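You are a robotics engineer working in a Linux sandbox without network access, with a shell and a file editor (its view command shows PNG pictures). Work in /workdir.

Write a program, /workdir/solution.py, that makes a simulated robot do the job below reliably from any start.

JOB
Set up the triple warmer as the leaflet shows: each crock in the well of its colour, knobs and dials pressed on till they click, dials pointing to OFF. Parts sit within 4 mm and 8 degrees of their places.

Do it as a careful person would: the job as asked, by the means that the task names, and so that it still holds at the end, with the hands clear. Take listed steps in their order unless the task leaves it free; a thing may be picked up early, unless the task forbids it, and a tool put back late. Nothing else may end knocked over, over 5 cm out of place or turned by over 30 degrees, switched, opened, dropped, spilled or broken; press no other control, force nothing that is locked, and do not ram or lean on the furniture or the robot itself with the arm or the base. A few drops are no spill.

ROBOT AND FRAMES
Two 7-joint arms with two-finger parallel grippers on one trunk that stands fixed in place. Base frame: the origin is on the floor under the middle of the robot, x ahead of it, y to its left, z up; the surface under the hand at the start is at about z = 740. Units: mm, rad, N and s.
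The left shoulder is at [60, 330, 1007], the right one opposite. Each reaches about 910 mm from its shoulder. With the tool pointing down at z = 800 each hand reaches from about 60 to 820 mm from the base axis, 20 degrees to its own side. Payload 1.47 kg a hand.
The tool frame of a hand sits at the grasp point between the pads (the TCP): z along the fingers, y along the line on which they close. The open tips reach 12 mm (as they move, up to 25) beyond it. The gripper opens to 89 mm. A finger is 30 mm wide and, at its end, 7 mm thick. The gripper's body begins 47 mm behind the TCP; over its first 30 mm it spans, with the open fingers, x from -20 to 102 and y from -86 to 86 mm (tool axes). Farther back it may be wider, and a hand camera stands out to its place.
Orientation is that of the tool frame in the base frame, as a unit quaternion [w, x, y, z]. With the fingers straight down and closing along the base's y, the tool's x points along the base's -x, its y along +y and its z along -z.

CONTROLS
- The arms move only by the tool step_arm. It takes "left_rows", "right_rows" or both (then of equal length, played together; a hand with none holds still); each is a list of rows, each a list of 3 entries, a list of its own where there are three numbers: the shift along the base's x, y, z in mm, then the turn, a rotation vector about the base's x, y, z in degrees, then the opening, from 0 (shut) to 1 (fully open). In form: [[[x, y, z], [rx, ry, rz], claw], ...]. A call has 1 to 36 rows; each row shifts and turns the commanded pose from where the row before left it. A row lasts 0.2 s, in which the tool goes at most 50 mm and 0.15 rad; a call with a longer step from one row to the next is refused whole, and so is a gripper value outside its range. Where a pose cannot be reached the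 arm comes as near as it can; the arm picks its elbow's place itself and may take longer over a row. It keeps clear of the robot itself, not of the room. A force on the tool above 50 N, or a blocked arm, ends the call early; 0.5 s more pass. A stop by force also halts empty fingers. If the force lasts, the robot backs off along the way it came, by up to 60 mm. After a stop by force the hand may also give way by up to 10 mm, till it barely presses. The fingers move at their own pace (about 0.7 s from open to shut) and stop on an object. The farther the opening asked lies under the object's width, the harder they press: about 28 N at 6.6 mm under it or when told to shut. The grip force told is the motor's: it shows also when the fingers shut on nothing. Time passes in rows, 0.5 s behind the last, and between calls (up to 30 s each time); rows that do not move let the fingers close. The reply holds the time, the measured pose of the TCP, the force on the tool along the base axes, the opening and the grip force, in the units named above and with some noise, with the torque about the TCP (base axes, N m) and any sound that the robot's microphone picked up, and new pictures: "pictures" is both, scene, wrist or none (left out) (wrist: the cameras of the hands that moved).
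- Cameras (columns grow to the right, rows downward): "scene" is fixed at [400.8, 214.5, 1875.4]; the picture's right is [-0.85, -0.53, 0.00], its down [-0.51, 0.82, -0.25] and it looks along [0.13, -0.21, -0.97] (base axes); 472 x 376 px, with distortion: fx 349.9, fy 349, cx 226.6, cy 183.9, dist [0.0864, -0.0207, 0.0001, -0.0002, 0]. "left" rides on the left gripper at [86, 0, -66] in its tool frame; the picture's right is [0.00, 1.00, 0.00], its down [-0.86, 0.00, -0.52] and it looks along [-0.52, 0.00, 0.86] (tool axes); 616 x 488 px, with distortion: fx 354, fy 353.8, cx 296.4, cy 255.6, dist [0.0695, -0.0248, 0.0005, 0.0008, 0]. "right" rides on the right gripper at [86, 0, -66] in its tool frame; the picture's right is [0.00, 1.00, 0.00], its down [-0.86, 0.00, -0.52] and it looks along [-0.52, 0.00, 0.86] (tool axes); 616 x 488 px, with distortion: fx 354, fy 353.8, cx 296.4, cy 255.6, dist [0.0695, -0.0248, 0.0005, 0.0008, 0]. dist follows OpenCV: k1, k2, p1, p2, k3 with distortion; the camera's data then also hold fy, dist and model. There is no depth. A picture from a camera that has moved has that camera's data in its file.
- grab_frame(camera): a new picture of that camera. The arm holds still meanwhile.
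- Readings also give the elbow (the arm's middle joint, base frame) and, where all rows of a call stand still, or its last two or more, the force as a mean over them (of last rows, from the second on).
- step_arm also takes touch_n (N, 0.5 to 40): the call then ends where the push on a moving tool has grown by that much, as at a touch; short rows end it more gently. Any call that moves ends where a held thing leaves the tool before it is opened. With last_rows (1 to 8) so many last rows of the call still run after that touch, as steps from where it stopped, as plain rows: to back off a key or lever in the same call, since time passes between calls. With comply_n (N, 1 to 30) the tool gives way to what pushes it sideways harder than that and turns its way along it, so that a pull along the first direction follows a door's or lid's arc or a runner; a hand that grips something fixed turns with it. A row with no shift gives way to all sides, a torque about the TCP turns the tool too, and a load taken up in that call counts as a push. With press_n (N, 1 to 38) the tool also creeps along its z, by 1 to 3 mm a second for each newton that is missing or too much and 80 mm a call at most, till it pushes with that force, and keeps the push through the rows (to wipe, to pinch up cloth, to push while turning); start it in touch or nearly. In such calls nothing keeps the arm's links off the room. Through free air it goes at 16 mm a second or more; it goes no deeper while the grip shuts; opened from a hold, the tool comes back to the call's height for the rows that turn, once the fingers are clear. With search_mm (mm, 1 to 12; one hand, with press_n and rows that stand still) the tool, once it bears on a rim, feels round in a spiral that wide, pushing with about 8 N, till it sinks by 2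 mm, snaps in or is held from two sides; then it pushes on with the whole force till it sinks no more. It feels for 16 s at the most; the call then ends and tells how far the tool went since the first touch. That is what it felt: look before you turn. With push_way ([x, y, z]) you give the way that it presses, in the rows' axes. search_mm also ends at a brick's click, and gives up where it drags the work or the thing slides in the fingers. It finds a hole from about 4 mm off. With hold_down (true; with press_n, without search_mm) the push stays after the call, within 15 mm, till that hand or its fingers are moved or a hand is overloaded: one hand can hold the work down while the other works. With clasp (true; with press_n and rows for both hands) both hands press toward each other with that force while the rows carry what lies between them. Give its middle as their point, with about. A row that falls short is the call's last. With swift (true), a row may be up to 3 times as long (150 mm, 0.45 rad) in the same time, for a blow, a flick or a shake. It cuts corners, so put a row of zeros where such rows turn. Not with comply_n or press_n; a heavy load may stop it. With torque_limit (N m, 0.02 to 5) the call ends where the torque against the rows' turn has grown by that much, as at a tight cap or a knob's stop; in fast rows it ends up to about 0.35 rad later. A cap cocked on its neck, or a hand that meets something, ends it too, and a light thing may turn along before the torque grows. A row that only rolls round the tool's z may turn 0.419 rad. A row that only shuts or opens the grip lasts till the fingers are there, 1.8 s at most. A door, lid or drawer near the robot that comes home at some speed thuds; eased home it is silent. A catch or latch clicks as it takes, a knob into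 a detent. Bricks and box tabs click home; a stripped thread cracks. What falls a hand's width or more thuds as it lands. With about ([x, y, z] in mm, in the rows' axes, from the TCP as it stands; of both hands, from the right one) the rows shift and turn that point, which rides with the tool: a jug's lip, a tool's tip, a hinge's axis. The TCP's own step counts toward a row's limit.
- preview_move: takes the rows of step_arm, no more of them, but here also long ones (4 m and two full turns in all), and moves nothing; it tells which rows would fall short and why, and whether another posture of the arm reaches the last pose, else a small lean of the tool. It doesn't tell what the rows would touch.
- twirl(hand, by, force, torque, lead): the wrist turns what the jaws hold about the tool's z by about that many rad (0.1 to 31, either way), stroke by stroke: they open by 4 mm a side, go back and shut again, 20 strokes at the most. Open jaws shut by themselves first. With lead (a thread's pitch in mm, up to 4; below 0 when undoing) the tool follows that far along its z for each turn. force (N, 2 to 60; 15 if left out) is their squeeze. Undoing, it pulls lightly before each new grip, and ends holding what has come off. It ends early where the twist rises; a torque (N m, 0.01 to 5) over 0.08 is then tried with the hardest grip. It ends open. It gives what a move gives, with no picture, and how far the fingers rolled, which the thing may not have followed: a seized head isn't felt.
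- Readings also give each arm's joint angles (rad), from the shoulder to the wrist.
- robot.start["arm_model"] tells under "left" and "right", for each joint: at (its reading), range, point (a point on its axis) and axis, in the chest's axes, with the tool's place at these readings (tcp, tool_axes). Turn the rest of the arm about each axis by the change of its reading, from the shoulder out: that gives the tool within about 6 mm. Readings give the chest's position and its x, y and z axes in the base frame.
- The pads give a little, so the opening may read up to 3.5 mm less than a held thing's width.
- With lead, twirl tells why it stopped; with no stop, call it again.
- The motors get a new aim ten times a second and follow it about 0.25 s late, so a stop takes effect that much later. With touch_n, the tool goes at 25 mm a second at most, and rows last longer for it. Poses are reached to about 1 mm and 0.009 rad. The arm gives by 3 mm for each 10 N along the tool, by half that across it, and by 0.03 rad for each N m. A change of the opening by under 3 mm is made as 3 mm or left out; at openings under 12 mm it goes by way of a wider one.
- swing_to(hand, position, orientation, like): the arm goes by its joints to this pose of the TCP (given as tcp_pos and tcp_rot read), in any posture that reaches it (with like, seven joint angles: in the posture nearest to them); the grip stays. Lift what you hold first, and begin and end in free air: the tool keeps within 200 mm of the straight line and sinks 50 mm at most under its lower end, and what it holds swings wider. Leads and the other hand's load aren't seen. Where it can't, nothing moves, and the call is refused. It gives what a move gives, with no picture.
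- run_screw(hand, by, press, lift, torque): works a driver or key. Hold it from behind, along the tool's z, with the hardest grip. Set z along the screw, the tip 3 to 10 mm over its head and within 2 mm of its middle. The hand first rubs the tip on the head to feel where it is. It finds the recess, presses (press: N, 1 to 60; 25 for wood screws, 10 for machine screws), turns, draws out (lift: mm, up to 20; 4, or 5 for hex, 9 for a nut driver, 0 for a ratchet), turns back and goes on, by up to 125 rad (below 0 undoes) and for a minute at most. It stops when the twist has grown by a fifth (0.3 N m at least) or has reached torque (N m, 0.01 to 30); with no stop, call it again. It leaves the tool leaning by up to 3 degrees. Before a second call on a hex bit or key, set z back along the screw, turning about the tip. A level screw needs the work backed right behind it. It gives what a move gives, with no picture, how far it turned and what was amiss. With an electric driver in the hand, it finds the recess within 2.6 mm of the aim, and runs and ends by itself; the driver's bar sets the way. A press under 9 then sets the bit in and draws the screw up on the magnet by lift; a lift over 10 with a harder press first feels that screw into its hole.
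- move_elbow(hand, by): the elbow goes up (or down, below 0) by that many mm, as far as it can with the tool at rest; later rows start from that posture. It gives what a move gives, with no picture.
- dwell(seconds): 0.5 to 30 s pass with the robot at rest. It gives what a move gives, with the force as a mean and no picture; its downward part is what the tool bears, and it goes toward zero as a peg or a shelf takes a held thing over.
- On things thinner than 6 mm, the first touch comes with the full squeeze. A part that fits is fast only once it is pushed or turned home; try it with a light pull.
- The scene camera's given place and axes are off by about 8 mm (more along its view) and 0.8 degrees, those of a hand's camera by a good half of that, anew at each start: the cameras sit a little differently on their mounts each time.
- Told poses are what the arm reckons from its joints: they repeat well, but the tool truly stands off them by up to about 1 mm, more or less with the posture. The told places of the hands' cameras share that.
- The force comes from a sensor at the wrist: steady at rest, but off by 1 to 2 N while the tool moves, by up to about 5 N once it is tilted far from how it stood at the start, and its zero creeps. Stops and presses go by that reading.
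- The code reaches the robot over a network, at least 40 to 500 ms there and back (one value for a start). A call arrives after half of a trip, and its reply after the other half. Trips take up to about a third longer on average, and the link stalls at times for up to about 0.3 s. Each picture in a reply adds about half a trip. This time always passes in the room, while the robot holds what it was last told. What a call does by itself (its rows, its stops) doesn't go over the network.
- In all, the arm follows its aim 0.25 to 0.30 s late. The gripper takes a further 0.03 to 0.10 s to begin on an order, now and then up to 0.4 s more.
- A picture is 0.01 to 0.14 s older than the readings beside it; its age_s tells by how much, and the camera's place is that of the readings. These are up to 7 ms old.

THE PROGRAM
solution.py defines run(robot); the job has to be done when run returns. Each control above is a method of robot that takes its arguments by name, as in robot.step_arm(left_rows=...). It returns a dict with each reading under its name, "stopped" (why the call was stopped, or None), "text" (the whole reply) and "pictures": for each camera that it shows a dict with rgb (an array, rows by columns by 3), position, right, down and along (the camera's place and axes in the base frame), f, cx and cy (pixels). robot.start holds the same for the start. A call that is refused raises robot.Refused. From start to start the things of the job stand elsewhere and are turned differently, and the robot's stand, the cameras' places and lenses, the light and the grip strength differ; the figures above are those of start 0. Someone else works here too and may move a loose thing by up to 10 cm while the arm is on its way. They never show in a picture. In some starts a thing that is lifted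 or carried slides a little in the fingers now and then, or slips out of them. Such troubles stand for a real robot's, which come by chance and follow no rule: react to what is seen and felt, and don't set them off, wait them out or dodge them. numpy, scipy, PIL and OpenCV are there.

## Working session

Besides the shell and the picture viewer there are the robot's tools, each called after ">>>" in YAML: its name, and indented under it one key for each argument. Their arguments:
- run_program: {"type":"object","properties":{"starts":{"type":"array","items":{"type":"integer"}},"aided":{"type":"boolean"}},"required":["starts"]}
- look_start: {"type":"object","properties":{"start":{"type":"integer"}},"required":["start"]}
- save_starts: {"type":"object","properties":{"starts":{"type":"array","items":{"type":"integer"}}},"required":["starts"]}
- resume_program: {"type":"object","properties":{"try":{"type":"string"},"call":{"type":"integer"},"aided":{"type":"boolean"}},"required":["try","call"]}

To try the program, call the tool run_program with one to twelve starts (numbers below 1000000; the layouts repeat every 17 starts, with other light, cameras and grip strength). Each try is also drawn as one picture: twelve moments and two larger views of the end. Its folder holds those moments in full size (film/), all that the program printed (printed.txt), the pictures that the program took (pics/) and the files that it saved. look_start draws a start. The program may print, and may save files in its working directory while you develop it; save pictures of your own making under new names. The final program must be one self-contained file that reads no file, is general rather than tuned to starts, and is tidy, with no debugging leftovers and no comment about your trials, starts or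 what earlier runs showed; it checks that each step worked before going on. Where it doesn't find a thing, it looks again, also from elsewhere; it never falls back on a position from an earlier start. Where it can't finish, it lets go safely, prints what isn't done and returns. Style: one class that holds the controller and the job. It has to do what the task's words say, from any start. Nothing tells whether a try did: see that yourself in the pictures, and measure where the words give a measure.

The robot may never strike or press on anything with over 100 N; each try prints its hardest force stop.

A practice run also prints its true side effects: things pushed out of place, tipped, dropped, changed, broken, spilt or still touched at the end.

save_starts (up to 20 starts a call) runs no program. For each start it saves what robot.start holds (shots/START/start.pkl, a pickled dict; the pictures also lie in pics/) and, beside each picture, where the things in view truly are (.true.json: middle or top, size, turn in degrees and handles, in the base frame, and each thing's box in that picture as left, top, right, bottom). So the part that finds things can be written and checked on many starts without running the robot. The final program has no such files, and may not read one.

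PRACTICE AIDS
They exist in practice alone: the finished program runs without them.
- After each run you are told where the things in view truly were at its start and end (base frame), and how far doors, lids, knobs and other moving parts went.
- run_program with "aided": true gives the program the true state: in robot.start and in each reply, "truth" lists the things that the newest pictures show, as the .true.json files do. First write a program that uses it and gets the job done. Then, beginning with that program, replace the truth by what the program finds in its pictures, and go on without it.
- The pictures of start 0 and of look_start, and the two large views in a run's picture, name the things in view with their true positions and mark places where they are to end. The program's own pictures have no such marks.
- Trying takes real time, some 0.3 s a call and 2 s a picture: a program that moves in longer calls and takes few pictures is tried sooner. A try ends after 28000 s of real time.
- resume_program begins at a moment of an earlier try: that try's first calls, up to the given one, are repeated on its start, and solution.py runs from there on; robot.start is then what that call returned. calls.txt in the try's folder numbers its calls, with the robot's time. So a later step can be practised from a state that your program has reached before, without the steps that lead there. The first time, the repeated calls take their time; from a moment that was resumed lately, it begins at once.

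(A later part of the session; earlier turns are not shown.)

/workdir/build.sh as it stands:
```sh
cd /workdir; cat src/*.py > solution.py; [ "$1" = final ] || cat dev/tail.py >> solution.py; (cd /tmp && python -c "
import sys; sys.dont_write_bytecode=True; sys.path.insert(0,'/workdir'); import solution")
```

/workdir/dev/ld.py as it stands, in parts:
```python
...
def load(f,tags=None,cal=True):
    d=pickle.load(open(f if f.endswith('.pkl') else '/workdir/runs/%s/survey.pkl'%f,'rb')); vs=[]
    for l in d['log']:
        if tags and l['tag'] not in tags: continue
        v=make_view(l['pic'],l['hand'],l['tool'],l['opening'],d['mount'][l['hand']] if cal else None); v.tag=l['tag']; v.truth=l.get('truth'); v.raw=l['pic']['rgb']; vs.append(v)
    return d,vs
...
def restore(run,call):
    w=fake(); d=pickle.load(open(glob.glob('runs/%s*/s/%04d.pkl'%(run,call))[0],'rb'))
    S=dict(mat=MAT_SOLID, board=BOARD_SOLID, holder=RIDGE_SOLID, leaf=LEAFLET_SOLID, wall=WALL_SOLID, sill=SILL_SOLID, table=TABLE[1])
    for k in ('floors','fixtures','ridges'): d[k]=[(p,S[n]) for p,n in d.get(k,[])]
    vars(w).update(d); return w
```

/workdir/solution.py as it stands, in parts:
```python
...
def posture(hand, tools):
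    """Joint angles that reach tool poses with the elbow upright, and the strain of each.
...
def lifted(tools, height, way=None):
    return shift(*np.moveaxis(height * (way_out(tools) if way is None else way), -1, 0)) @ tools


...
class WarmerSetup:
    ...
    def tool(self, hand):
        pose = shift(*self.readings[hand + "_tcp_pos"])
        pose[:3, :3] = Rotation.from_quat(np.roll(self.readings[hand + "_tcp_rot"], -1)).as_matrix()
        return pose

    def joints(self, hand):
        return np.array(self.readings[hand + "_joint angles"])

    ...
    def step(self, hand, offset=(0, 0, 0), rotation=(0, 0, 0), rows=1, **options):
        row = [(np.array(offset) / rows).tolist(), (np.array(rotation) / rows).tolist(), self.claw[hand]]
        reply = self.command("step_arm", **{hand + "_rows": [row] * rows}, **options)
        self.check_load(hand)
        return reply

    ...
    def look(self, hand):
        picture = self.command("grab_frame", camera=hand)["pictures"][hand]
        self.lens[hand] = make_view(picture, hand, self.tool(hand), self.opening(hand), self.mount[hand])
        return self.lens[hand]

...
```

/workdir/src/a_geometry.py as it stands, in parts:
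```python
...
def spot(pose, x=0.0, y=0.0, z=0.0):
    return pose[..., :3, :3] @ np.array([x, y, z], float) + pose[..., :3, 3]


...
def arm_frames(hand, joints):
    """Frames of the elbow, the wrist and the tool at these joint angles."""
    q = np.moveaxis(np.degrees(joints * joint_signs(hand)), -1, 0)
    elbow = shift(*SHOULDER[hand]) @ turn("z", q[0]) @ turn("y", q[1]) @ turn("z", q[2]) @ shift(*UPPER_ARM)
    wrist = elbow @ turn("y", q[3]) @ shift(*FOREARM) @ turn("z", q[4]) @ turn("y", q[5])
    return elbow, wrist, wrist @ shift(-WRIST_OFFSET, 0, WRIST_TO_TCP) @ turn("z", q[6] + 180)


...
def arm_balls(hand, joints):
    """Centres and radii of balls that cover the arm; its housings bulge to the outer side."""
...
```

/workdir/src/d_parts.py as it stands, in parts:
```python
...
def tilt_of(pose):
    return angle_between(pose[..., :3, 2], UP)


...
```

```bash
cd /workdir && ls runs/031_start124 runs/031_start124/film; grep -n "^ *4[45][0-9]\b" runs/031_start124/calls.txt | cut -c1-300 | head -30; grep "#45[0-9] " runs/031_start124/log.txt | cut -c1-400; cat dev/tail.py
```

```text
runs/031_start124:
calls.txt
film
film.png
log.txt
pics
printed.txt
s
solution.py
v

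runs/031_start124/film:
00_0s.png
01_42s.png
02_95s.png
03_156s.png
04_244s.png
05_340s.png
06_526s.png
07_728s.png
08_899s.png
09_1052s.png
10_1298s.png
11_1510s.png
440:440 873.5 s swing_to
441:441 873.8 s grab_frame
442:442 886.1 s swing_to
443:443 889.1 s swing_to
444:444 890.4 s step_arm
445:445 890.8 s grab_frame
446:446 892.2 s step_arm
447:447 895.3 s step_arm
448:448 896.6 s step_arm
449:449 898.8 s step_arm
450:450 900.6 s swing_to
451:451 904.1 s swing_to
452:452 905.5 s swing_to
453:453 905.9 s grab_frame
454:454 909.5 s step_arm
455:455 911.7 s step_arm
456:456 913.0 s step_arm
457:457 914.3 s step_arm
458:458 915.6 s step_arm
459:459 917.9 s swing_to
906 #453 see_load view130 ->  held [14.7  0.3 -8.2] lean -119.4 roll -0.1 spin -14.5 cpu0.2
   #457 step_arm {} <487.6 476.7 784.1 t145.7 h120> F [ 0.6 -0.8  0.2] op 43.3 stopped in row 2 (left hand): the arm was blocked; the comma 
914 #457 set_down <486.9 477.2 782.9 t155.0 h120> ->   cpu0.7


# ---- development logging
import pickle, time, os, traceback
np.set_printoptions(suppress=True, linewidth=200, precision=1)
_L = open('log.txt', 'w'); _N = [0]
def _p(*a): print(*a, file=_L, flush=True)
def _f(x):
    if isinstance(x, np.ndarray) and x.shape == (4, 4): return '<%s t%.1f h%.0f>' % (' '.join('%.1f' % v for v in x[:3, 3]), min(tilt_of(x), 999), heading(x[:3, 0]))
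    if isinstance(x, Record):
        if hasattr(x, 'goal'): return 'push(%s %s %s)' % (x.hand, _f(x.start), _f(x.end))
        if hasattr(x, 'entry'): return x.name
        if hasattr(x, 'pick'): return 'move(%s c%.1f lean%d w%.0f sp%d pick%s put%s)' % (x.hand, x.cost, x.grip.lean, x.grip.width, x.spare, _f(x.pick), _f(x.put))
        if hasattr(x, 'kind'): return x.kind + _f(x.pose) + (' s%.2f' % x.support if hasattr(x, 'support') else '')
        if hasattr(x, 'eye'): return 'view%d' % x.n
    if isinstance(x, (list, tuple)): return '[' + ' '.join(map(_f, x)) + ']'
    return str(x)[:80]
def _wrap(name, after=None):
    old = getattr(WarmerSetup, name)
    def new(self, *a, **k):
        t = time.process_time()
        try: r = old(self, *a, **k)
        except Setback as e: _p('!!', name, e); raise
        _p('%.0f #%d' % (self.readings['time_s'], _N[0]), name, ' '.join(map(_f, a)), '->', _f(r) if r is not None else '', after(self) if after else '', 'cpu%.1f' % (time.process_time() - t))
        return r
    setattr(WarmerSetup, name, new)
for _n in 'locate plan_seating plan_relay pick_up confirm check_seated press_home find_warmer set_down find_deck_again put_back effort_to_take comb find_again plan_shove shove'.split(): _wrap(_n)
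_loc = WarmerSetup.locate
def _locate(self, part):
    r = _loc(self, part); m = middle_of(part.kind, part.pose)
    ts = [t for t in self.readings.get('truth') or [] if t['name'].split()[-1] == part.kind]
    t = min(ts, key=lambda t: np.linalg.norm(m - t['centre']), default=None)
    if r and t and 4 < max(np.linalg.norm(m - t['centre']), abs(tilt_of(part.pose) - t['tilt']) / 2) and (np.linalg.norm(m - t['centre']) < 25 or len(ts) > 2):
        _p('WRONG #%d' % _N[0], part.kind, m, 't%.0f' % tilt_of(part.pose), t['centre'], t['tilt'])
    return r
WarmerSetup.locate = _locate
_sits = WarmerSetup.sits_in
def _si(self, seat, views):
    r = _sits(self, seat, views); part = seat.part
    _p('   sits_in', _f(views), r, untwist(inverse(self.seat_pose(seat)) @ part.pose), '%.2f' % support(SHAPES[part.kind].outline, part.pose, views, self.screens(part)))
    return r
WarmerSetup.sits_in = _si
def _held(s):
    p = POINT_DOWN @ s.load.pose
    return 'held %s lean %.1f roll %.1f spin %.1f' % (p[:3, 3].round(1), np.degrees(np.arctan2(p[0, 2], p[2, 2])), np.degrees(np.arcsin(p[1, 2])), heading(p[:3, 0]))
_wrap('see_load', _held)
_wrap('track_deck', lambda s: 'view%d ' % (_V[0] - 1) + _f(s.deck) + ' %.2f' % heading(s.deck[:3, 0]))
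_wrap('calibrate_camera', lambda s: _f(s.deck) + str({h: untwist(m).round(1) for h, m in s.mount.items() if m is not None}))
_cmd = WarmerSetup.command
def _command(self, control, **k):
    try: r = _cmd(self, control, **k)
    except self.robot.Refused as e: _p('   REFUSED', control, str(e)[:200]); raise
    _N[0] += 1
    h = k.get('hand') or ('left' if 'left_rows' in k else 'right')
    heard = [l for l in r['text'].split('\n') if 'heard' in l]
    if control != 'grab_frame' and (r['stopped'] or heard or 'press_n' in k):
        _p('   #%d' % _N[0], control, {a: b for a, b in k.items() if a.endswith('_n') or a.endswith('_mm')}, _f(self.tool(h)), 'F', self.force(h), 'op', self.opening(h), (r['stopped'] or '')[:60], heard or '')
    return r
WarmerSetup.command = _command
_look = WarmerSetup.look; _V = [0]; os.makedirs('v', exist_ok=True)
def _lk(self, hand):
    v = _look(self, hand); v.n = _V[0]; _V[0] += 1; p = dict(self.readings['pictures'][hand])
    p['rgb'] = cv2.imencode('.jpg', p['rgb'], [1, 97, cv2.IMWRITE_JPEG_SAMPLING_FACTOR, cv2.IMWRITE_JPEG_SAMPLING_FACTOR_444])[1]
    pickle.dump(dict(pic=p, hand=hand, tool=v.tool, opening=v.opening, mount=self.mount[hand], deck=self.deck, call=_N[0], truth=self.readings.get('truth'),
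                     parts=[(q.kind, q.pose, q.lost_at) for q in self.parts], floors=[f[0] for f in self.floors], fixtures=[f[0] for f in self.fixtures],
                     load=self.load and (self.load.part.kind, self.load.pose, self.load.site)), open('v/%03d.pkl' % v.n, 'wb'))
    return v
WarmerSetup.look = _lk
_SOL = dict(mat=MAT_SOLID, board=BOARD_SOLID, holder=RIDGE_SOLID, leaf=LEAFLET_SOLID, wall=WALL_SOLID, sill=SILL_SOLID, table=TABLE[1])
_att = WarmerSetup.attempt; os.makedirs('s', exist_ok=True)
def _attempt(self, step, *a):
    d = {k: v for k, v in vars(self).items() if k not in ('robot', 'readings', 'lens', 'seats_run') and not callable(v)}
    for k in ('floors', 'fixtures', 'ridges'): d[k] = [(p, n) for p, f in d[k] for n in _SOL if _SOL[n] is f]
    pickle.dump(d, open('s/%04d.pkl' % _N[0], 'wb'))
    return _att(self, step, *a)
WarmerSetup.attempt = _attempt
def _restore(self, d):
    for k in ('floors', 'fixtures', 'ridges'): d[k] = [(p, _SOL[n]) for p, n in d[k]]
    vars(self).update(d)
_STATE = None
def _resumed(robot):
    w = WarmerSetup(robot); call, d = pickle.loads(_STATE); _restore(w, d); _N[0] = call
    for h in HANDS: w.look(h)
    w.survey = lambda: None; w.seats_all = w.seats
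    if any(s.part for s in w.seats): w.fetch_out = lambda part: True
    inst = w.install; w.install = lambda seat: seat.done or inst(seat)
    return w
def _hook(w): w.run()
def run(robot):
    try: _hook(_resumed(robot) if _STATE else WarmerSetup(robot))
    except Exception: traceback.print_exc(file=_L); _L.flush(); raise
    finally: _p('cpu', time.process_time())
```

```bash
cd /workdir && cat dev/ld.py | head -80; cat > dev/q50.py <<'E'
exec(open('/workdir/dev/ld.py').read())
import pickle
for n in (128,129,130,131,132,133,134):
    d = pickle.load(open('/workdir/runs/031_start124/v/%03d.pkl'%n,'rb'))
    print(n, d['call'], d['hand'], spot(d['tool']).round(1), round(tilt_of(d['tool']),1), [(t['name'],t['centre'],t['tilt']) for t in d['truth'] if 'knob' in t['name']], [spot(f).round(0) for f in d['fixtures']])
E
OMP_NUM_THREADS=1 python dev/q50.py
```

```text
import sys,pickle,glob,time
for f in sorted(glob.glob('/workdir/src/*.py')): exec(compile(open(f).read(),f,'exec'))
np.set_printoptions(suppress=True,linewidth=200,precision=2)
def load(f,tags=None,cal=True):
    d=pickle.load(open(f if f.endswith('.pkl') else '/workdir/runs/%s/survey.pkl'%f,'rb')); vs=[]
    for l in d['log']:
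        if tags and l['tag'] not in tags: continue
        v=make_view(l['pic'],l['hand'],l['tool'],l['opening'],d['mount'][l['hand']] if cal else None); v.tag=l['tag']; v.truth=l.get('truth'); v.raw=l['pic']['rgb']; vs.append(v)
    return d,vs
def sheet(ims,cols,out='dev/a.jpg'):
    h=max(i.shape[0] for i in ims); w=max(i.shape[1] for i in ims)
    ims=[cv2.copyMakeBorder(np.ascontiguousarray(i),0,h-i.shape[0],0,w-i.shape[1],0) for i in ims]
    while len(ims)%cols: ims.append(ims[0]*0)
    cv2.imwrite('/workdir/'+out,np.vstack([np.hstack(ims[i:i+cols]) for i in range(0,len(ims),cols)])[:,:,::-1],[1,92])
def truth_pose(t):
    k=t['name'].split()[-1]; S=SHAPES[k]
    return shift(*t['centre'])@turn('z',t['yaw']+90*(k=='rest'))@shift(z=-S.height/2)
def crop(v,pose,S,n=260,curves=None,screens=(),gamma=.7,size=None):
    m=spot(pose,z=S.height/2); c=project(v,m); h=(size or np.hypot(S.height/2,S.radius)*1.15)*354/np.linalg.norm(v.eye[:3,3]-m)+4
    M=np.array([[-2*h/n,0,c[0]+h],[0,-2*h/n,c[1]+h]]); raw=getattr(v,'raw',None)
    im=np.uint8(255*(cv2.warpAffine(raw if raw is not None else np.uint8(v.rgb),M,(n,n),flags=cv2.INTER_CUBIC|cv2.WARP_INVERSE_MAP)/255.)**gamma)
    p=project(v,carry(pose,seen_outline(S.outline,pose,v,screens)[0])); p=(c+h-p)*n/2/h
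    for x,y in p: cv2.circle(im,(int(x*16),int(y*16)),12,(0,255,0),-1,cv2.LINE_AA,4)
    return im
def lv(run,n):
    d=pickle.load(open(glob.glob('/workdir/runs/%s*/v/%03d.pkl'%(run,n))[0],'rb')); p=dict(d['pic']); p['rgb']=cv2.imdecode(p['rgb'],1)
    v=make_view(p,d['hand'],d['tool'],d['opening'],d['mount']); v.raw=p['rgb']; v.d=d; v.n=n; return v
def lab(im,t):
    im=np.ascontiguousarray(im).copy(); cv2.putText(im,str(t),(4,16),0,.55,(255,255,0),2); return im
def fake(n=1):
    s=pickle.load(open('/workdir/shots/%d/start.pkl'%n,'rb')); return WarmerSetup(Record(start=s,Refused=RuntimeError))
def state(v):
    w=fake(); d=v.d; w.deck=d['deck']; w.parts=[Record(kind=k,pose=p,lost_at=l,colour=None,places=[],tries=0) for k,p,l in d['parts']]
    fl=d['floors']; w.floors=[TABLE]+[(p,BOARD_SOLID if abs(spot(inverse(w.deck)@p)[1])<150 else MAT_SOLID) for p in fl[1:]]
    if len(d['fixtures'])==3: w.fixtures=list(zip(d['fixtures'],(WALL_SOLID,SILL_SOLID,LEAFLET_SOLID)))
    w.board=next((p for p,s in w.floors if s is BOARD_SOLID),None); w.ridges=[(w.board @ shift(x, y), RIDGE_SOLID) for x in (-6.5, 6.5) for y in HOLDERS if w.board is not None]
    w.lens[v.hand]=v; w.mount[v.hand]=d['mount']
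    return w
def over(v,w=None):
    im=v.raw.copy(); w=w or state(v)
    for q in w.parts:
        if q.lost_at is None:
            for x,y in project(v,carry(q.pose,seen_outline(SHAPES[q.kind].outline,q.pose,v,w.screens(q))[0])): cv2.circle(im,(int(x*16),int(y*16)),10,(0,255,0),-1,cv2.LINE_AA,4)
    return lab(im,v.n)
def truth_of(v,kind,near):
    ts=[t for t in v.d['truth'] if t['name'].split()[-1]==kind]
    return min(ts,key=lambda t:np.linalg.norm(np.array(t['centre'])-near),default=None)
def with_load(v):
    w=state(v); k,p,s=v.d['load']; part=min([q for q in w.parts if q.kind==k],key=lambda q:0 if v.d.get('held') is None else q is not w.parts[v.d['held']])
    if v.d.get('held') is None: part=Record(kind=k,pose=v.tool@p,lost_at=None); w.parts=[q for q in w.parts if q.kind!=k or np.linalg.norm(spot(q.pose)-spot(part.pose))>45]+[part]
    w.load=Record(part=part,pose=p.copy(),site=s,hand=v.hand,taken=p.copy()); return w
def metas(run):
    for f in sorted(glob.glob('/workdir/runs/%s*/v/*.pkl'%run)):
        d=pickle.load(open(f,'rb')); yield f.split('/')[-3],int(f[-7:-4]),d
def restore(run,call):
    w=fake(); d=pickle.load(open(glob.glob('runs/%s*/s/%04d.pkl'%(run,call))[0],'rb'))
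    S=dict(mat=MAT_SOLID, board=BOARD_SOLID, holder=RIDGE_SOLID, leaf=LEAFLET_SOLID, wall=WALL_SOLID, sill=SILL_SOLID, table=TABLE[1])
    for k in ('floors','fixtures','ridges'): d[k]=[(p,S[n]) for p,n in d.get(k,[])]
    vars(w).update(d); return w
128 441 right [437.4 -90.7 885.8] 150.1 [('lid knob', [596.0, -397.0, 753.0], 0), ('lid knob', [450.0, -98.0, 755.0], 98), ('lid knob', [682.0, -203.0, 763.0], 0)] [array([  0., 696.,   0.]), array([  0., 696.,   0.]), array([797.,  48., 740.])]
129 445 left [ 450.6 -101.   832.1] 166.8 [('lid knob', [596.0, -397.0, 753.0], 0), ('lid knob', [450.0, -98.0, 755.0], 98), ('lid knob', [682.0, -203.0, 763.0], 0)] [array([  0., 696.,   0.]), array([  0., 696.,   0.]), array([797.,  48., 740.])]
130 453 left [486.9 476.7 843. ] 154.9 [('lid knob', [596.0, -397.0, 753.0], 0), ('lid knob', [490.0, 471.0, 828.0], 86), ('lid knob', [682.0, -203.0, 763.0], 0)] [array([  0., 696.,   0.]), array([  0., 696.,   0.]), array([797.,  48., 740.])]
131 460 left [477.5 478.8 898.7] 149.9 [('lid knob', [596.0, -397.0, 753.0], 0), ('lid knob', [481.0, 479.0, 878.0], 81), ('lid knob', [682.0, -203.0, 763.0], 0)] [array([  0., 696.,   0.]), array([  0., 696.,   0.]), array([797.,  48., 740.])]
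132 462 left [510.1 482.6 871. ] 164.8 [('lid knob', [596.0, -397.0, 753.0], 0), ('lid knob', [513.0, 484.0, 850.0], 96), ('lid knob', [682.0, -203.0, 763.0], 0)] [array([  0., 696.,   0.]), array([  0., 696.,   0.]), array([797.,  48., 740.])]
133 464 left [490.6 457.  898.8] 150.0 [('lid knob', [596.0, -397.0, 753.0], 0), ('lid knob', [491.0, 460.0, 878.0], 81), ('lid knob', [682.0, -203.0, 763.0], 0)] [array([  0., 696.,   0.]), array([  0., 696.,   0.]), array([797.,  48., 740.])]
134 466 left [508.8 399.6 936.2] 165.1 [('lid knob', [596.0, -397.0, 753.0], 0), ('lid knob', [510.0, 398.0, 915.0], 97), ('lid knob', [682.0, -203.0, 763.0], 0)] [array([  0., 696.,   0.]), array([  0., 696.,   0.]), array([797.,  48., 740.])]
```

View /workdir/runs/031_start124/film/08_899s.png

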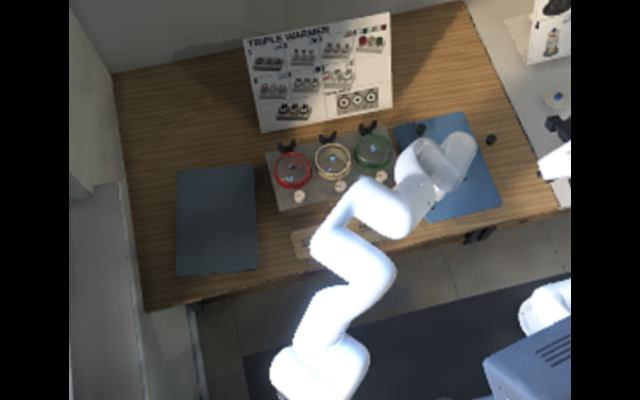

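```bash
cd /workdir && cat src/a_geometry.py | sed -n 95,250p
```

```text
def box(*limits):
    middle, half = np.mean(limits, 1), np.ptp(limits, axis=1) / 2
    return lambda points: bounded(*np.moveaxis(np.abs(points - middle) - half, -1, 0))


def polygon_field(corners, cell=0.25, border=40):
    """Signed distance to a polygon, as a function of its two coordinates."""
    low, high = corners.min(0) - border, corners.max(0) + border
    inside = np.zeros(np.int32((high - low) / cell) + 2, np.uint8)
    cv2.fillPoly(inside, [np.int32(np.round((corners - low) / cell))[:, ::-1]], 1)
    table = cell * (cv2.distanceTransform(1 - inside, cv2.DIST_L2, 5) - cv2.distanceTransform(inside, cv2.DIST_L2, 5))

    def field(a, b):
        near_a, near_b = np.clip(a, low[0], high[0]), np.clip(b, low[1], high[1])
        row, column = np.int32((near_a - low[0]) / cell + 0.5), np.int32((near_b - low[1]) / cell + 0.5)
        return table[row, column] + np.maximum(np.abs(a - near_a), np.abs(b - near_b))
    return field


def clearance(centres, radii, obstacles, enough=30.0):
    """Least gap between each set of balls and the obstacles."""
    gaps = np.full(centres.shape[:-2], enough)
    if not centres.size:
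        return gaps
    flat = centres.reshape(-1, *centres.shape[-2:])
    middles = flat.mean(0)
    spreads = np.linalg.norm(flat - middles, axis=-1).max(0) + radii + enough
    for pose, solid in obstacles:
        into = inverse(pose)
        near = solid(carry(into, middles)) < spreads
        if near.any():
            gaps = np.minimum(gaps, (solid(carry(into, centres[..., near, :])) - radii[near]).min(-1))
    return gaps


def sight_lines(points, eye, length):
    return points[:, None] + np.arange(1.0, length, 2.5)[:, None] * unit(eye - points)[:, None]


def in_sight(points, eye, screens):
    """Which points no obstacle hides from an eye."""
    if not screens or not len(points):
        return np.ones(len(points), bool)
    return clearance(sight_lines(points, eye, 150), np.zeros(60), screens, 1.0) > -0.2


# ---------------------------------------------------------------------------------------------
# The arms and grippers
# ---------------------------------------------------------------------------------------------

HANDS = ("left", "right")
SIDE = {"left": 1, "right": -1}
SHOULDER = {hand: np.array([60.0, 330.0 * side, 1007.0]) for hand, side in SIDE.items()}
UPPER_ARM, FOREARM = np.array([52.5, 0.0, 293.0]), np.array([-77.5, 0.0, 342.5])
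WRIST_OFFSET, WRIST_TO_TCP = 76.0, 247.0
UPWARD_STRAIN = 2.0
FULL_OPENING = 89.0
CAMERA_AT = np.array([86.0, 0.0, -66.0])
POINT_DOWN = turn("x", 180)


def joint_signs(hand):
    """The left arm's rolling joints count the other way round."""
    return np.where(np.arange(7) % 2, 1, -SIDE[hand])


def arm_frames(hand, joints):
    """Frames of the elbow, the wrist and the tool at these joint angles."""
    q = np.moveaxis(np.degrees(joints * joint_signs(hand)), -1, 0)
    elbow = shift(*SHOULDER[hand]) @ turn("z", q[0]) @ turn("y", q[1]) @ turn("z", q[2]) @ shift(*UPPER_ARM)
    wrist = elbow @ turn("y", q[3]) @ shift(*FOREARM) @ turn("z", q[4]) @ turn("y", q[5])
    return elbow, wrist, wrist @ shift(-WRIST_OFFSET, 0, WRIST_TO_TCP) @ turn("z", q[6] + 180)


def posture(hand, tools):
    """Joint angles that reach tool poses with the elbow upright, and the strain of each.

    The strain grows toward full stretch, joint limits and the straight wrist; it is infinite
    where the pose is out of comfortable reach.  The wrist is bent upward only where nothing else serves.
    """
    joints, strain = bent_posture(hand, tools.reshape(-1, 4, 4), 1)
    others = np.flatnonzero(np.isinf(strain) & (tools[..., 2, 2].ravel() > -0.9))
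    if len(others):
        upward, extra = bent_posture(hand, tools.reshape(-1, 4, 4)[others], -1)
        others, upward, extra = (values[np.isfinite(extra)] for values in (others, upward, extra))
        joints[others], strain[others] = upward, extra + UPWARD_STRAIN
    return joints.reshape(tools.shape[:-2] + (7,)), strain.reshape(tools.shape[:-2])


def bent_posture(hand, tools, way):
    """Like posture, with the wrist bent downward (1) or upward (-1)."""
    upper, fore = np.linalg.norm(UPPER_ARM), np.linalg.norm(FOREARM)
    upper_lean, fore_lean = np.arctan2(UPPER_ARM[0], UPPER_ARM[2]), np.arctan2(FOREARM[0], FOREARM[2])
    flange = tools @ turn("z", 180)
    root = spot(tools, z=-WRIST_TO_TCP) - SHOULDER[hand]
    inward = -np.einsum("...ij,...i->...j", flange[..., :2, :2], root[..., :2])
    q7 = np.arctan2(-inward[..., 1], inward[..., 0])
    for _ in range(10):
        offset = np.cos(q7)[..., None] * flange[..., :3, 0] - np.sin(q7)[..., None] * flange[..., :3, 1]
        wrist = root + WRIST_OFFSET * offset
        out, stretch = np.hypot(wrist[..., 0], wrist[..., 1]), np.linalg.norm(wrist, axis=-1)
        bend = np.arccos(np.clip((stretch ** 2 - upper ** 2 - fore ** 2) / (2 * upper * fore), -1, 1))
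        q1 = np.arctan2(wrist[..., 1], wrist[..., 0])
        q2 = (np.arctan2(out, wrist[..., 2]) - upper_lean
              - np.arctan2(fore * np.sin(bend), upper + fore * np.cos(bend)))
        q4 = bend + upper_lean - fore_lean
        rest = turn("y", -np.degrees(q2 + q4)) @ turn("z", -np.degrees(q1)) @ flange
        q5 = np.arctan2(way * rest[..., 1, 2], way * rest[..., 0, 2])
        q6 = way * np.arccos(np.clip(rest[..., 2, 2], -1, 1))
        last, q7 = q7, np.arctan2(way * rest[..., 2, 1], -way * rest[..., 2, 0])
    loads = np.array([(stretch - 560) / 80, (0.8 - np.abs(q6)) / 0.45, (q6 - 2.0) / 0.6, (-1.1 - q6) / 0.4,
                      (np.abs(q7) - 1.6) / 1.2, (np.abs(q5) - 0.9) / 0.8, (q4 - 2.5) / 0.4, (230 - out) / 110,
                      (np.abs(q1) - 1.0) / 0.5])
    reached = (loads.max(0) < 1) & (np.abs(q7 - last) < 0.01)
    strain = np.where(reached, (np.maximum(loads, 0) ** 2).sum(0), np.inf)
    return np.stack([q1, q2, 0 * q1, q4, q5, q6, q7], -1) * joint_signs(hand), strain


def arm_balls(hand, joints):
    """Centres and radii of balls that cover the arm; its housings bulge to the outer side."""
    elbow, wrist, tool = arm_frames(hand, joints)
    fore = [spot(elbow) + part * (spot(wrist) - spot(elbow)) for part in (0.25, 0.5, 0.75)]
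    bulge = spot(wrist, y=58 * SIDE[hand])
    centres = [spot(elbow, x=-UPPER_ARM[0]), spot(elbow), *fore, spot(wrist), spot(tool, z=-WRIST_TO_TCP),
               spot(elbow, y=72 * SIDE[hand]), bulge, bulge - 70 * unit(spot(wrist) - spot(elbow))]
    return np.stack(centres, -2), np.array([62.0, 66, 66, 60, 55, 62, 46, 56, 45, 42])


def tip_reach(opening):
    """How far the fingertips stand beyond the TCP; they move on an arc."""
    return np.sqrt(55.0 ** 2 - (opening / 2 - 9) ** 2) - 30.2


def finger_balls(opening):
    """Rows of centre and radius, in the tool frame."""
    half, tip = opening / 2, tip_reach(opening)
    balls = [(x, half + y, tip, 0) for x in (-15, 0, 15) for y in (0, 7)]
    balls += [(x, half + 3.5, tip - z, 3.5) for x in (-11.5, 0, 11.5) for z in (3.5, 12, 22, 32)]
    balls += [(x, half + 7, tip - z, 6.5) for x in (-4, 4) for z in (16, 26, 36)]
    balls += [(0, half + y, tip - z, 10) for y, z in ((11, 47), (22, 55), (34, 62), (45, 69))]
    return np.array([(x, side * y, z, r) for x, y, z, r in balls for side in (1, -1)])


GRIPPER_BODY = np.array(
    [(x, y, -58, 13) for x in (-11, 11) for y in (-40, -20, 0, 20, 40)]
    + [(0, y, -92, 31) for y in (-24, 0, 24)] + [(0, y, -130, 39) for y in (-12, 12)]
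    + [(0, 0, -170, 52), (0, 0, -205, 44), (-44, 0, -93, 25), (-44, 0, -108, 22),
       (93, 0, -80, 21), (70, 0, -98, 10), (50, 0, -112, 10)], float)


def gripper_balls(opening):
    return np.vstack([finger_balls(opening), GRIPPER_BODY])
```

```bash
cd /workdir && grep -h "blocked" runs/0[12]*/log.txt runs/03*/log.txt | cut -c1-200 | head -30; grep -l "blocked" runs/*/log.txt; ls runs/031_start124/s | tr '\n' ' '; cat dev/res.sh; cat dev/x_dials.py
```

```text
   #572 step_arm {'press_n': 34, 'comply_n': 2} <722.1 41.8 899.6 t155.1 h31> F [-0.1  0.   2.1] op 0.0 stopped in row 5 (right hand): the arm was blocked; the comm ['heard: snap']
   #457 step_arm {} <487.6 476.7 784.1 t145.7 h120> F [ 0.6 -0.8  0.2] op 43.3 stopped in row 2 (left hand): the arm was blocked; the comma 
runs/023_start63/log.txt
runs/031_start124/log.txt
0000.pkl 0079.pkl 0085.pkl 0107.pkl 0108.pkl 0129.pkl 0130.pkl 0151.pkl 0152.pkl 0176.pkl 0200.pkl 0210.pkl 0217.pkl 0238.pkl 0247.pkl 0254.pkl 0277.pkl 0287.pkl 0288.pkl 0311.pkl 0312.pkl 0337.pkl 0338.pkl 0359.pkl 0360.pkl 0385.pkl 0386.pkl 0408.pkl 0409.pkl 0433.pkl 0434.pkl 0457.pkl 0464.pkl 0562.pkl 0583.pkl 0598.pkl 0612.pkl 0633.pkl 0641.pkl 0651.pkl 0672.pkl 0682.pkl 0683.pkl 0706.pkl 0716.pkl 0717.pkl 0738.pkl 0739.pkl # sh dev/res.sh 018_start6 CALL [extra.py] : build a solution that resumes from the state saved at that call
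cd /workdir; sh build.sh; python - "$1" "$2" <<'P'
import sys,pickle,glob
f=glob.glob('/workdir/runs/%s*/s/%04d.pkl'%(sys.argv[1],int(sys.argv[2])))[0]
open('/workdir/solution.py','a').write('\n_STATE = %r\n'%pickle.dumps((int(sys.argv[2]),pickle.load(open(f,'rb'))),2))
P
[ -z "$3" ] || cat $3 >> solution.py
def _hook(w):
    for p in w.parts: p.tries = 0
    part = next(p for p in w.loose_parts() if p.kind == 'dial')
    w.attempt(w.measure, part); w.attempt(w.measure, part)
    print('shove', w.attempt(w.shove, part), part.lost_at)
    w.seats_run = [s for s in w.seats if s.kind in ('rest', 'dial')]
    for s in w.seats_run: w.install(s)
    print([s.name for s in w.seats_run if not s.done])
```

```bash
cd /workdir && sh build.sh && cat >> solution.py <<'E'

def _hook(w):
    r = w.robot.start
    print(r['text'])
    hand = 'left'
    print(w.joints(hand).round(3), posture(hand, w.tool(hand))[0].round(3))
    w.claw['left'] = 43.5/89
    goal = lifted(w.tool(hand), 55)
    off = spot(goal) - spot(w.tool(hand))
    print(off)
    print(w.robot.preview_move(left_rows=[[(off/5).tolist(), [0,0,0], w.claw[hand]]]*5)['text'])
    w.look('left'); w.robot.grab_frame(camera='scene')
    rep = w.step(hand, off, rows=5)
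    print(rep['text'])
    w.look('left'); w.robot.grab_frame(camera='scene')
    rep = w.step(hand, off, rows=5)
    print(rep['text'])
    w.look('left'); w.robot.grab_frame(camera='scene')
E
```

```text
(no output)
```

>>> resume_program:
  try: "031_start124"
  call: 456
  aided: true

```text
start 124: the program ran to its end; ended at 920 s after 9 calls; force stops 0; side effects: none; picture: runs/032_start124/film.png
truly, at the start (base frame, mm): triple warmer middle [605.0, 92.0, 780.0], turned -90.0 degrees; small red crock middle [609.0, 372.0, 787.0], turned 159.0 degrees; small lid middle [425.0, -317.0, 764.0], turned 169.0 degrees; lid rest middle [420.0, 217.0, 792.0], turned -90.0 degrees; small cream crock middle [642.0, 598.0, 783.0], turned 162.0 degrees; small lid middle [588.0, -240.0, 764.0], turned 80.0 degrees; lid rest middle [420.0, 132.0, 792.0], turned -90.0 degrees; small green crock middle [455.0, 557.0, 787.0], turned 74.0 degrees; small lid middle [682.0, -366.0, 762.0], turned 89.0 degrees; lid rest middle [420.0, 47.0, 792.0], turned -90.0 degrees; spoon cup middle [386.0, -22.0, 781.0], turned -14.0 degrees; lid knob middle [596.0, -397.0, 753.0], turned -61.0 degrees; grey dial middle [401.0, 380.0, 759.0], turned 117.0 degrees; lid knob middle [450.0, -98.0, 755.0], turned -138.0 degrees; grey dial middle [718.0, 328.0, 755.0], turned 171.0 degrees; lid knob middle [682.0, -203.0, 763.0], turned -87.0 degrees
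truly, at the end (base frame, mm): triple warmer middle [605.0, 92.0, 780.0], turned -90.0 degrees; small red crock middle [619.0, 212.0, 799.0], turned 145.0 degrees; small lid middle [617.0, 94.0, 844.0], turned -69.0 degrees; lid rest middle [687.0, 212.0, 830.0], turned -90.0 degrees; small cream crock middle [618.0, 93.0, 799.0], turned 82.0 degrees; small lid middle [619.0, 213.0, 844.0], turned 58.0 degrees; lid rest middle [684.0, 93.0, 831.0], turned -90.0 degrees; small green crock middle [618.0, -27.0, 799.0], turned -106.0 degrees; small lid middle [618.0, -27.0, 844.0], turned 147.0 degrees; lid rest middle [686.0, -28.0, 830.0], turned -90.0 degrees; spoon cup middle [386.0, -22.0, 781.0], turned -13.0 degrees; lid knob middle [596.0, -397.0, 753.0], turned -61.0 degrees; grey dial middle [536.0, 92.0, 817.0], turned -89.0 degrees; lid knob middle [490.0, 473.0, 764.0], turned -21.0 degrees; grey dial middle [536.0, -28.0, 817.0], turned -89.0 degrees; lid knob middle [682.0, -203.0, 763.0], turned -88.0 degrees
.0, 1266.9]
right_tcp_pos: [330.0, -330.2, 1090.1]
right_tcp_rot: [0.001, 0.996, 0.001, 0.087]
right_contact_force: [-0.1, -0.5, 0.4]
right_mean force: [-0.16, -0.52, 0.46]
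right_torque: [0.08, 0.01, -0.01]
right_opening: 0.0
right_grip_force: 22.7
right_joint angles: [0.0, -0.866, 0.0, 2.421, -0.002, 1.412, 0.0]
right_elbow: [-128.9, -330.1, 1236.9]
left joints allow a turn about the tool's z of: [5.236, -2.269]
chest position: [0.0, 0.1, 1007.2]
chest axes: [[1.0, 0.0, 0.0], [0.0, 1.0, 0.0], [0.0, 0.0, 1.0]]
[-0.6  0.3  0.   2.3  0.9  0.8  0.8] [-0.5  0.3 -0.   2.3  0.9  0.8  0.8]
[-0.1 -0.  55. ]
every row is in reach
time_s: 916.1
left_tcp_pos: [487.9, 476.6, 794.3]
left_tcp_rot: [0.256, 0.478, 0.827, -0.148]
left_contact_force: [0.4, -1.3, 0.1]
left_torque: [0.16, 0.04, 0.04]
left_opening: 42.8
left_grip_force: 0.0
left_joint angles: [-0.565, 0.298, 0.016, 2.269, 0.88, 0.815, 0.843]
left_elbow: [174.9, 402.1, 1271.9]
right_tcp_pos: [330.0, -330.3, 1090.1]
right_tcp_rot: [0.001, 0.996, 0.001, 0.087]
right_contact_force: [0.0, -0.6, 0.4]
right_torque: [0.09, 0.04, -0.01]
right_opening: 0.0
right_grip_force: 23.0
right_joint angles: [0.0, -0.866, 0.0, 2.421, -0.002, 1.412, 0.0]
right_elbow: [-128.9, -330.1, 1236.9]
left joints allow a turn about the tool's z of: [4.014, -2.269]
the left wrist leant on something, up to 28 N
chest position: [-0.1, -0.0, 1007.2]
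chest axes: [[1.0, 0.0, 0.0001], [0.0, 1.0, 0.0001], [-0.0001, -0.0001, 1.0]]
stops so far: 1
stopped in row 3 (left hand): the arm was blocked; the commanded pose is now the measured one
time_s: 918.9
left_tcp_pos: [488.2, 476.9, 811.6]
left_tcp_rot: [0.257, 0.477, 0.827, -0.147]
left_contact_force: [0.1, -0.7, 0.1]
left_torque: [0.1, -0.01, 0.05]
left_opening: 43.3
left_grip_force: 0.3
left_joint angles: [-0.564, 0.255, 0.007, 2.272, 0.853, 0.843, 0.881]
left_elbow: [166.0, 396.2, 1276.9]
right_tcp_pos: [330.0, -330.1, 1090.2]
right_tcp_rot: [0.001, 0.996, 0.001, 0.087]
right_contact_force: [0.0, -0.6, 0.3]
right_torque: [0.09, 0.02, -0.01]
right_opening: 0.0
right_grip_force: 23.0
right_joint angles: [0.0, -0.866, 0.0, 2.421, -0.002, 1.412, 0.0]
right_elbow: [-128.9, -330.1, 1236.9]
left joints allow a turn about the tool's z of: [4.014, -2.094]
the left wrist leant on something, up to 14 N
chest position: [0.0, 0.1, 1007.2]
chest axes: [[1.0, 0.0, 0.0], [0.0, 1.0, 0.0], [0.0, 0.0, 1.0]]
stops so far: 2
stopped in row 4 (left hand): the arm was blocked; the commanded pose is now the measured one
```

```bash
cd /workdir && ls runs/032_start124 runs/032_start124/pics; cat src/c_models.py; cat > dev/q50.py <<'E'
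exec(open('/workdir/dev/ld.py').read())
j=np.array([-0.565, 0.298, 0.016, 2.269, 0.88, 0.815, 0.843])
print(arm_balls('left',j)[0].round(0), arm_balls('left',j)[1])
print(arm_frames('left',j)[2].round(2))
w=restore('031_start124',457)
print([ (spot(p).round(0)) for p,s in w.fixtures])
E
OMP_NUM_THREADS=1 python dev/q50.py
```

```text
runs/032_start124:
calls.txt
film
film.png
log.txt
pics
printed.txt
s
solution.py
v

runs/032_start124/pics:
509_left.json
509_left.png
510_scene.json
510_scene.png
512_left.json
512_left.png
513_scene.json
513_scene.png
515_left.json
515_left.png
516_scene.json
516_scene.png
# ---------------------------------------------------------------------------------------------
# The warmer.  Its frame lies in the middle of the deck, x toward the slots, y toward OFF.
# ---------------------------------------------------------------------------------------------

TABLE_Z, DECK_HEIGHT = 740.0, 68.0
STATIONS = {"red": 120.0, "cream": 0.0, "green": -120.0}
WELL_X, SLOT_X, SHAFT_X, POCKET = 13.0, 81.0, -69.0, (-62.5, -60.0)
RING = joined([circle(54.45), circle(44.9)])
DECK = joined(
    [circle(radius, 0, WELL_X, y) for y in STATIONS.values() for radius in (54.45, 44.9)]
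    + [line((SLOT_X + x, y - 15, 0), (SLOT_X + x, y + 15, 0)) for y in STATIONS.values() for x in (-6.8, 6.8)]
    + [line((x, -183, 0), (x, 183, 0), 6) for x in (-95, 95)]
    + [line((-93, y, 0), (93, y, 0), 6) for y in (-185, 185)]
    + [circle(17.8, 0, *POCKET)])
WARMER_BLOCK = box((-95, 95), (-185, 185), (-DECK_HEIGHT, 0))
WELL_DEPTH, SLOT_DEPTH, POCKET_DEPTH, SHAFT_HEIGHT = 46.0, 20.0, 25.0, 12.0


def warmer_solid(points):
    x, y, z = np.moveaxis(points, -1, 0)
    aside = y - STATIONS["red"] * np.clip(np.round(y / STATIONS["red"]), -1, 1)
    hollows = (np.maximum(np.hypot(x - WELL_X, aside) - 44.9, -WELL_DEPTH - z),
               np.maximum(np.maximum(np.abs(x - SLOT_X) - 3.5, np.abs(aside) - 15.5), -SLOT_DEPTH - z),
               np.maximum(np.hypot(x - POCKET[0], y - POCKET[1]) - 17.8, -POCKET_DEPTH - z))
    shafts = bounded(np.hypot(x - SHAFT_X, aside) - 2.8, np.abs(z) - SHAFT_HEIGHT)
    return np.minimum(np.maximum(WARMER_BLOCK(points), -np.minimum.reduce(hollows)), shafts)


def deck_outline(eye):
    return DECK


def locate_deck(view):
    """The warmer's rough frame from its three coloured rings, or None."""
    cell = 2.0
    grid = plan_grid((600, 0, TABLE_Z + DECK_HEIGHT), (350, 480), cell)
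    rings = maximum_filter(plan_support(*plan_edges(view, grid), RING, cell)[0], 3)
    options = []
    for yaw in range(-40, 41):
        step = np.int32(np.round(spot(turn("z", yaw), y=STATIONS["red"])[:2] / cell))
        row = (np.roll(rings, step, (0, 1)) + rings + np.roll(rings, -step, (0, 1))) / 3
        best = np.unravel_index(row.argmax(), row.shape)
        options.append((row[best], shift(*grid[best]) @ turn("z", yaw) @ shift(-WELL_X)))
    score, frame = max(options, key=lambda option: option[0])
    red, green = (colour_at([view], carry(frame, circle(50, 0, WELL_X, STATIONS[name])[0]))
                  for name in ("red", "green"))
    if score < 0.4 or red is None or green is None:
        return None
    return frame if redness(red) > redness(green) + 0.4 else None


def calibrate(frame, views):
    """Fits the deck and the camera's error on its mount together; returns both, and their support."""
    stiffness = np.diag(1 / np.square([30, 30, 3, 0.05, 0.05, 5, 5, 5, 5, 0.5, 0.5, 0.5]))
    step = np.zeros(12)
    for reach in (16, 14, 12, 10, 8, 6, 4, 3, 2, 2, 2):
        current, mount = frame @ twist(step[:6]), twist(step[6:])
        rates, misses, weights = [], [], []
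        for view in views:
            view.eye = view.told @ mount
            points, tangents = placed(current, DECK)
            found, normals, weight = find_edges(view, points, tangents, reach)
            rates.append(np.c_[pixel_rates(view, points, normals, current),
                               -pixel_rates(view, points, normals, view.eye)])
            misses.append(np.sum((found - project(view, points)) * normals, 1))
            weights.append(0.2 * weight)
        step += robust_step(np.vstack(rates), np.hstack(misses), np.hstack(weights), reach, stiffness, step)
    frame, mount = frame @ twist(step[:6]), twist(step[6:])
    for view in views:
        mount_camera(view, mount)
    return Record(deck=frame, mount=mount, support=support(deck_outline, frame, views))


[[ 133.  376. 1287.]
 [ 175.  402. 1272.]
 [ 229.  435. 1210.]
 [ 283.  467. 1149.]
 [ 337.  500. 1088.]
 [ 390.  532. 1026.]
 [ 419.  597.  998.]
 [ 138.  464. 1271.]
 [ 339.  544. 1002.]
 [ 296.  518. 1051.]] [62. 66. 66. 60. 55. 62. 46. 56. 45. 42.]
[[ -0.41   0.87   0.28 488.2 ]
 [  0.72   0.5   -0.49 475.82]
 [ -0.57   0.    -0.83 793.95]
 [  0.     0.     0.     1.  ]]
[array([  0., 696.,   0.]), array([  0., 696.,   0.]), array([797.,  48., 740.])]
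```

View /workdir/runs/032_start124/film.png

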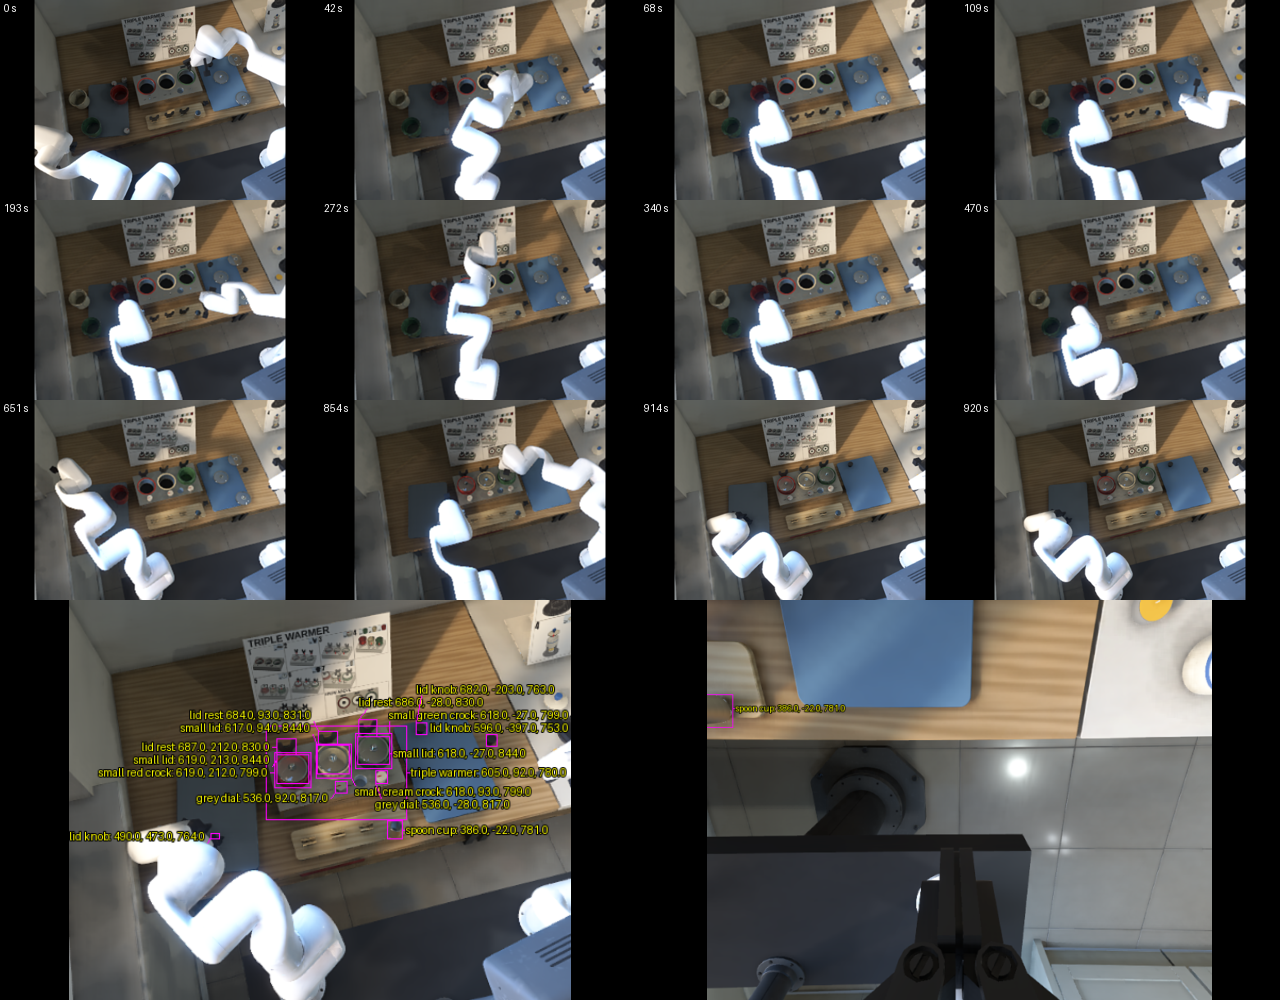

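```bash
cd /workdir && cat src/e_scene.py | sed -n 1,60p; python - <<'E'
import cv2, numpy as np
ims=[cv2.imread('/workdir/runs/032_start124/pics/%d_scene.png'%n) for n in (510,513,516)]
ims=[cv2.resize(np.uint8(255*(i[100:330,0:200]/255.)**.6),None,fx=2.4,fy=2.4,interpolation=cv2.INTER_CUBIC) for i in ims]
cv2.imwrite('/workdir/dev/a.jpg',np.hstack(ims))
E
```

```text
# ---------------------------------------------------------------------------------------------
# What else is on the table
# ---------------------------------------------------------------------------------------------

MAT, BOARD, BOARD_HEIGHT = (165, 115), (45, 170), 10.0
HOLDERS = (127.5, 42.5, -42.5, -127.5)
LEAFLET_HALF_WIDTH, LEAFLET_LEAN = 210, 23
FAR = 3000
TABLE = (shift(z=TABLE_Z), box((-FAR, FAR), (-FAR, FAR), (-FAR, 0)))
UNKNOWN_TABLE = (shift(z=TABLE_Z + 140), TABLE[1])
MAT_SOLID = box((-MAT[0], MAT[0]), (-MAT[1], MAT[1]), (-BOARD_HEIGHT, 0))
BOARD_SOLID = box((-BOARD[0], BOARD[0]), (-BOARD[1], BOARD[1]), (-BOARD_HEIGHT, 0))
RIDGE_SOLID = box((-2.5, 2.5), (-20, 20), (0, 13))
LEAFLET_SOLID = box((0, 200), (-LEAFLET_HALF_WIDTH - 8, LEAFLET_HALF_WIDTH + 8), (0, 300))
WALL_SOLID = box((-FAR, FAR), (0, FAR), (0, FAR))
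SILL_SOLID = box((-FAR, FAR), (-50, 0), (990, 1035))
PEDESTAL_SOLID = box((-70, 70), (-70, 70), (-FAR, 70))


def plan_of(views, deck, z, cell=2.0):
    """Mean edge map and colours of the views on a level over the table, where the warmer doesn't hide it."""
    grid = plan_grid((deck[0, 3] + 20, deck[1, 3], z), (370, 700), cell)
    plan = Record(grid=grid, cell=cell, edges=0, rgb=0, covered=0)
    for view in views:
        edges, covered = plan_edges(view, grid)
        for share in (0, 0.5, 1) if z < deck[2, 3] else ():
            rise = share * (deck[2, 3] - z) / (view.eye[2, 3] - z)
            local = carry(inverse(deck), grid + rise * (spot(view.eye) - grid))
            covered = covered * ((np.abs(local[..., 0]) > 97) | (np.abs(local[..., 1]) > 187))
        plan.edges += edges * covered[..., None]
        plan.rgb += sample(view.rgb, project(view, grid)) * covered[..., None]
        plan.covered += covered
    count = np.maximum(plan.covered, 0.01)[..., None]
    plan.edges, plan.rgb, plan.covered = plan.edges / count, plan.rgb / count, np.minimum(plan.covered, 1)
    return plan


def peaks(scores, apart, least):
    """Indices of a map's local maxima, the best first."""
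    found = np.argwhere((scores == maximum_filter(scores, apart)) & (scores > least))
    return sorted(map(tuple, found), key=lambda index: -scores[index])


def match_flat(plan, curve, yaws, allowed=True):
    """Places where a level curve matches the plan's edges, as (support, pose), the best first."""
    edges = cv2.GaussianBlur(plan.edges, (0, 0), 0.8)
    maps = np.array([plan_support(edges, plan.covered, placed(turn("z", yaw), curve), plan.cell)[0] for yaw in yaws])
    scores = maps.max(0) * allowed
    return [(scores[index], shift(*plan.grid[index]) @ turn("z", yaws[maps[(slice(None), *index)].argmax()]))
            for index in peaks(scores, int(24 / plan.cell), 0.15)]


def rectangle(half_x, half_y, corner=12):
    x, y = half_x - corner, half_y - corner
    return joined([line((-x, side * half_y, 0), (x, side * half_y, 0), 5) for side in (1, -1)]
                  + [line((side * half_x, -y, 0), (side * half_x, y, 0), 5) for side in (1, -1)])


def locate_flat(plan, views, half, allowed):
    """Pose of the top face of a flat rectangle, or None."""
```

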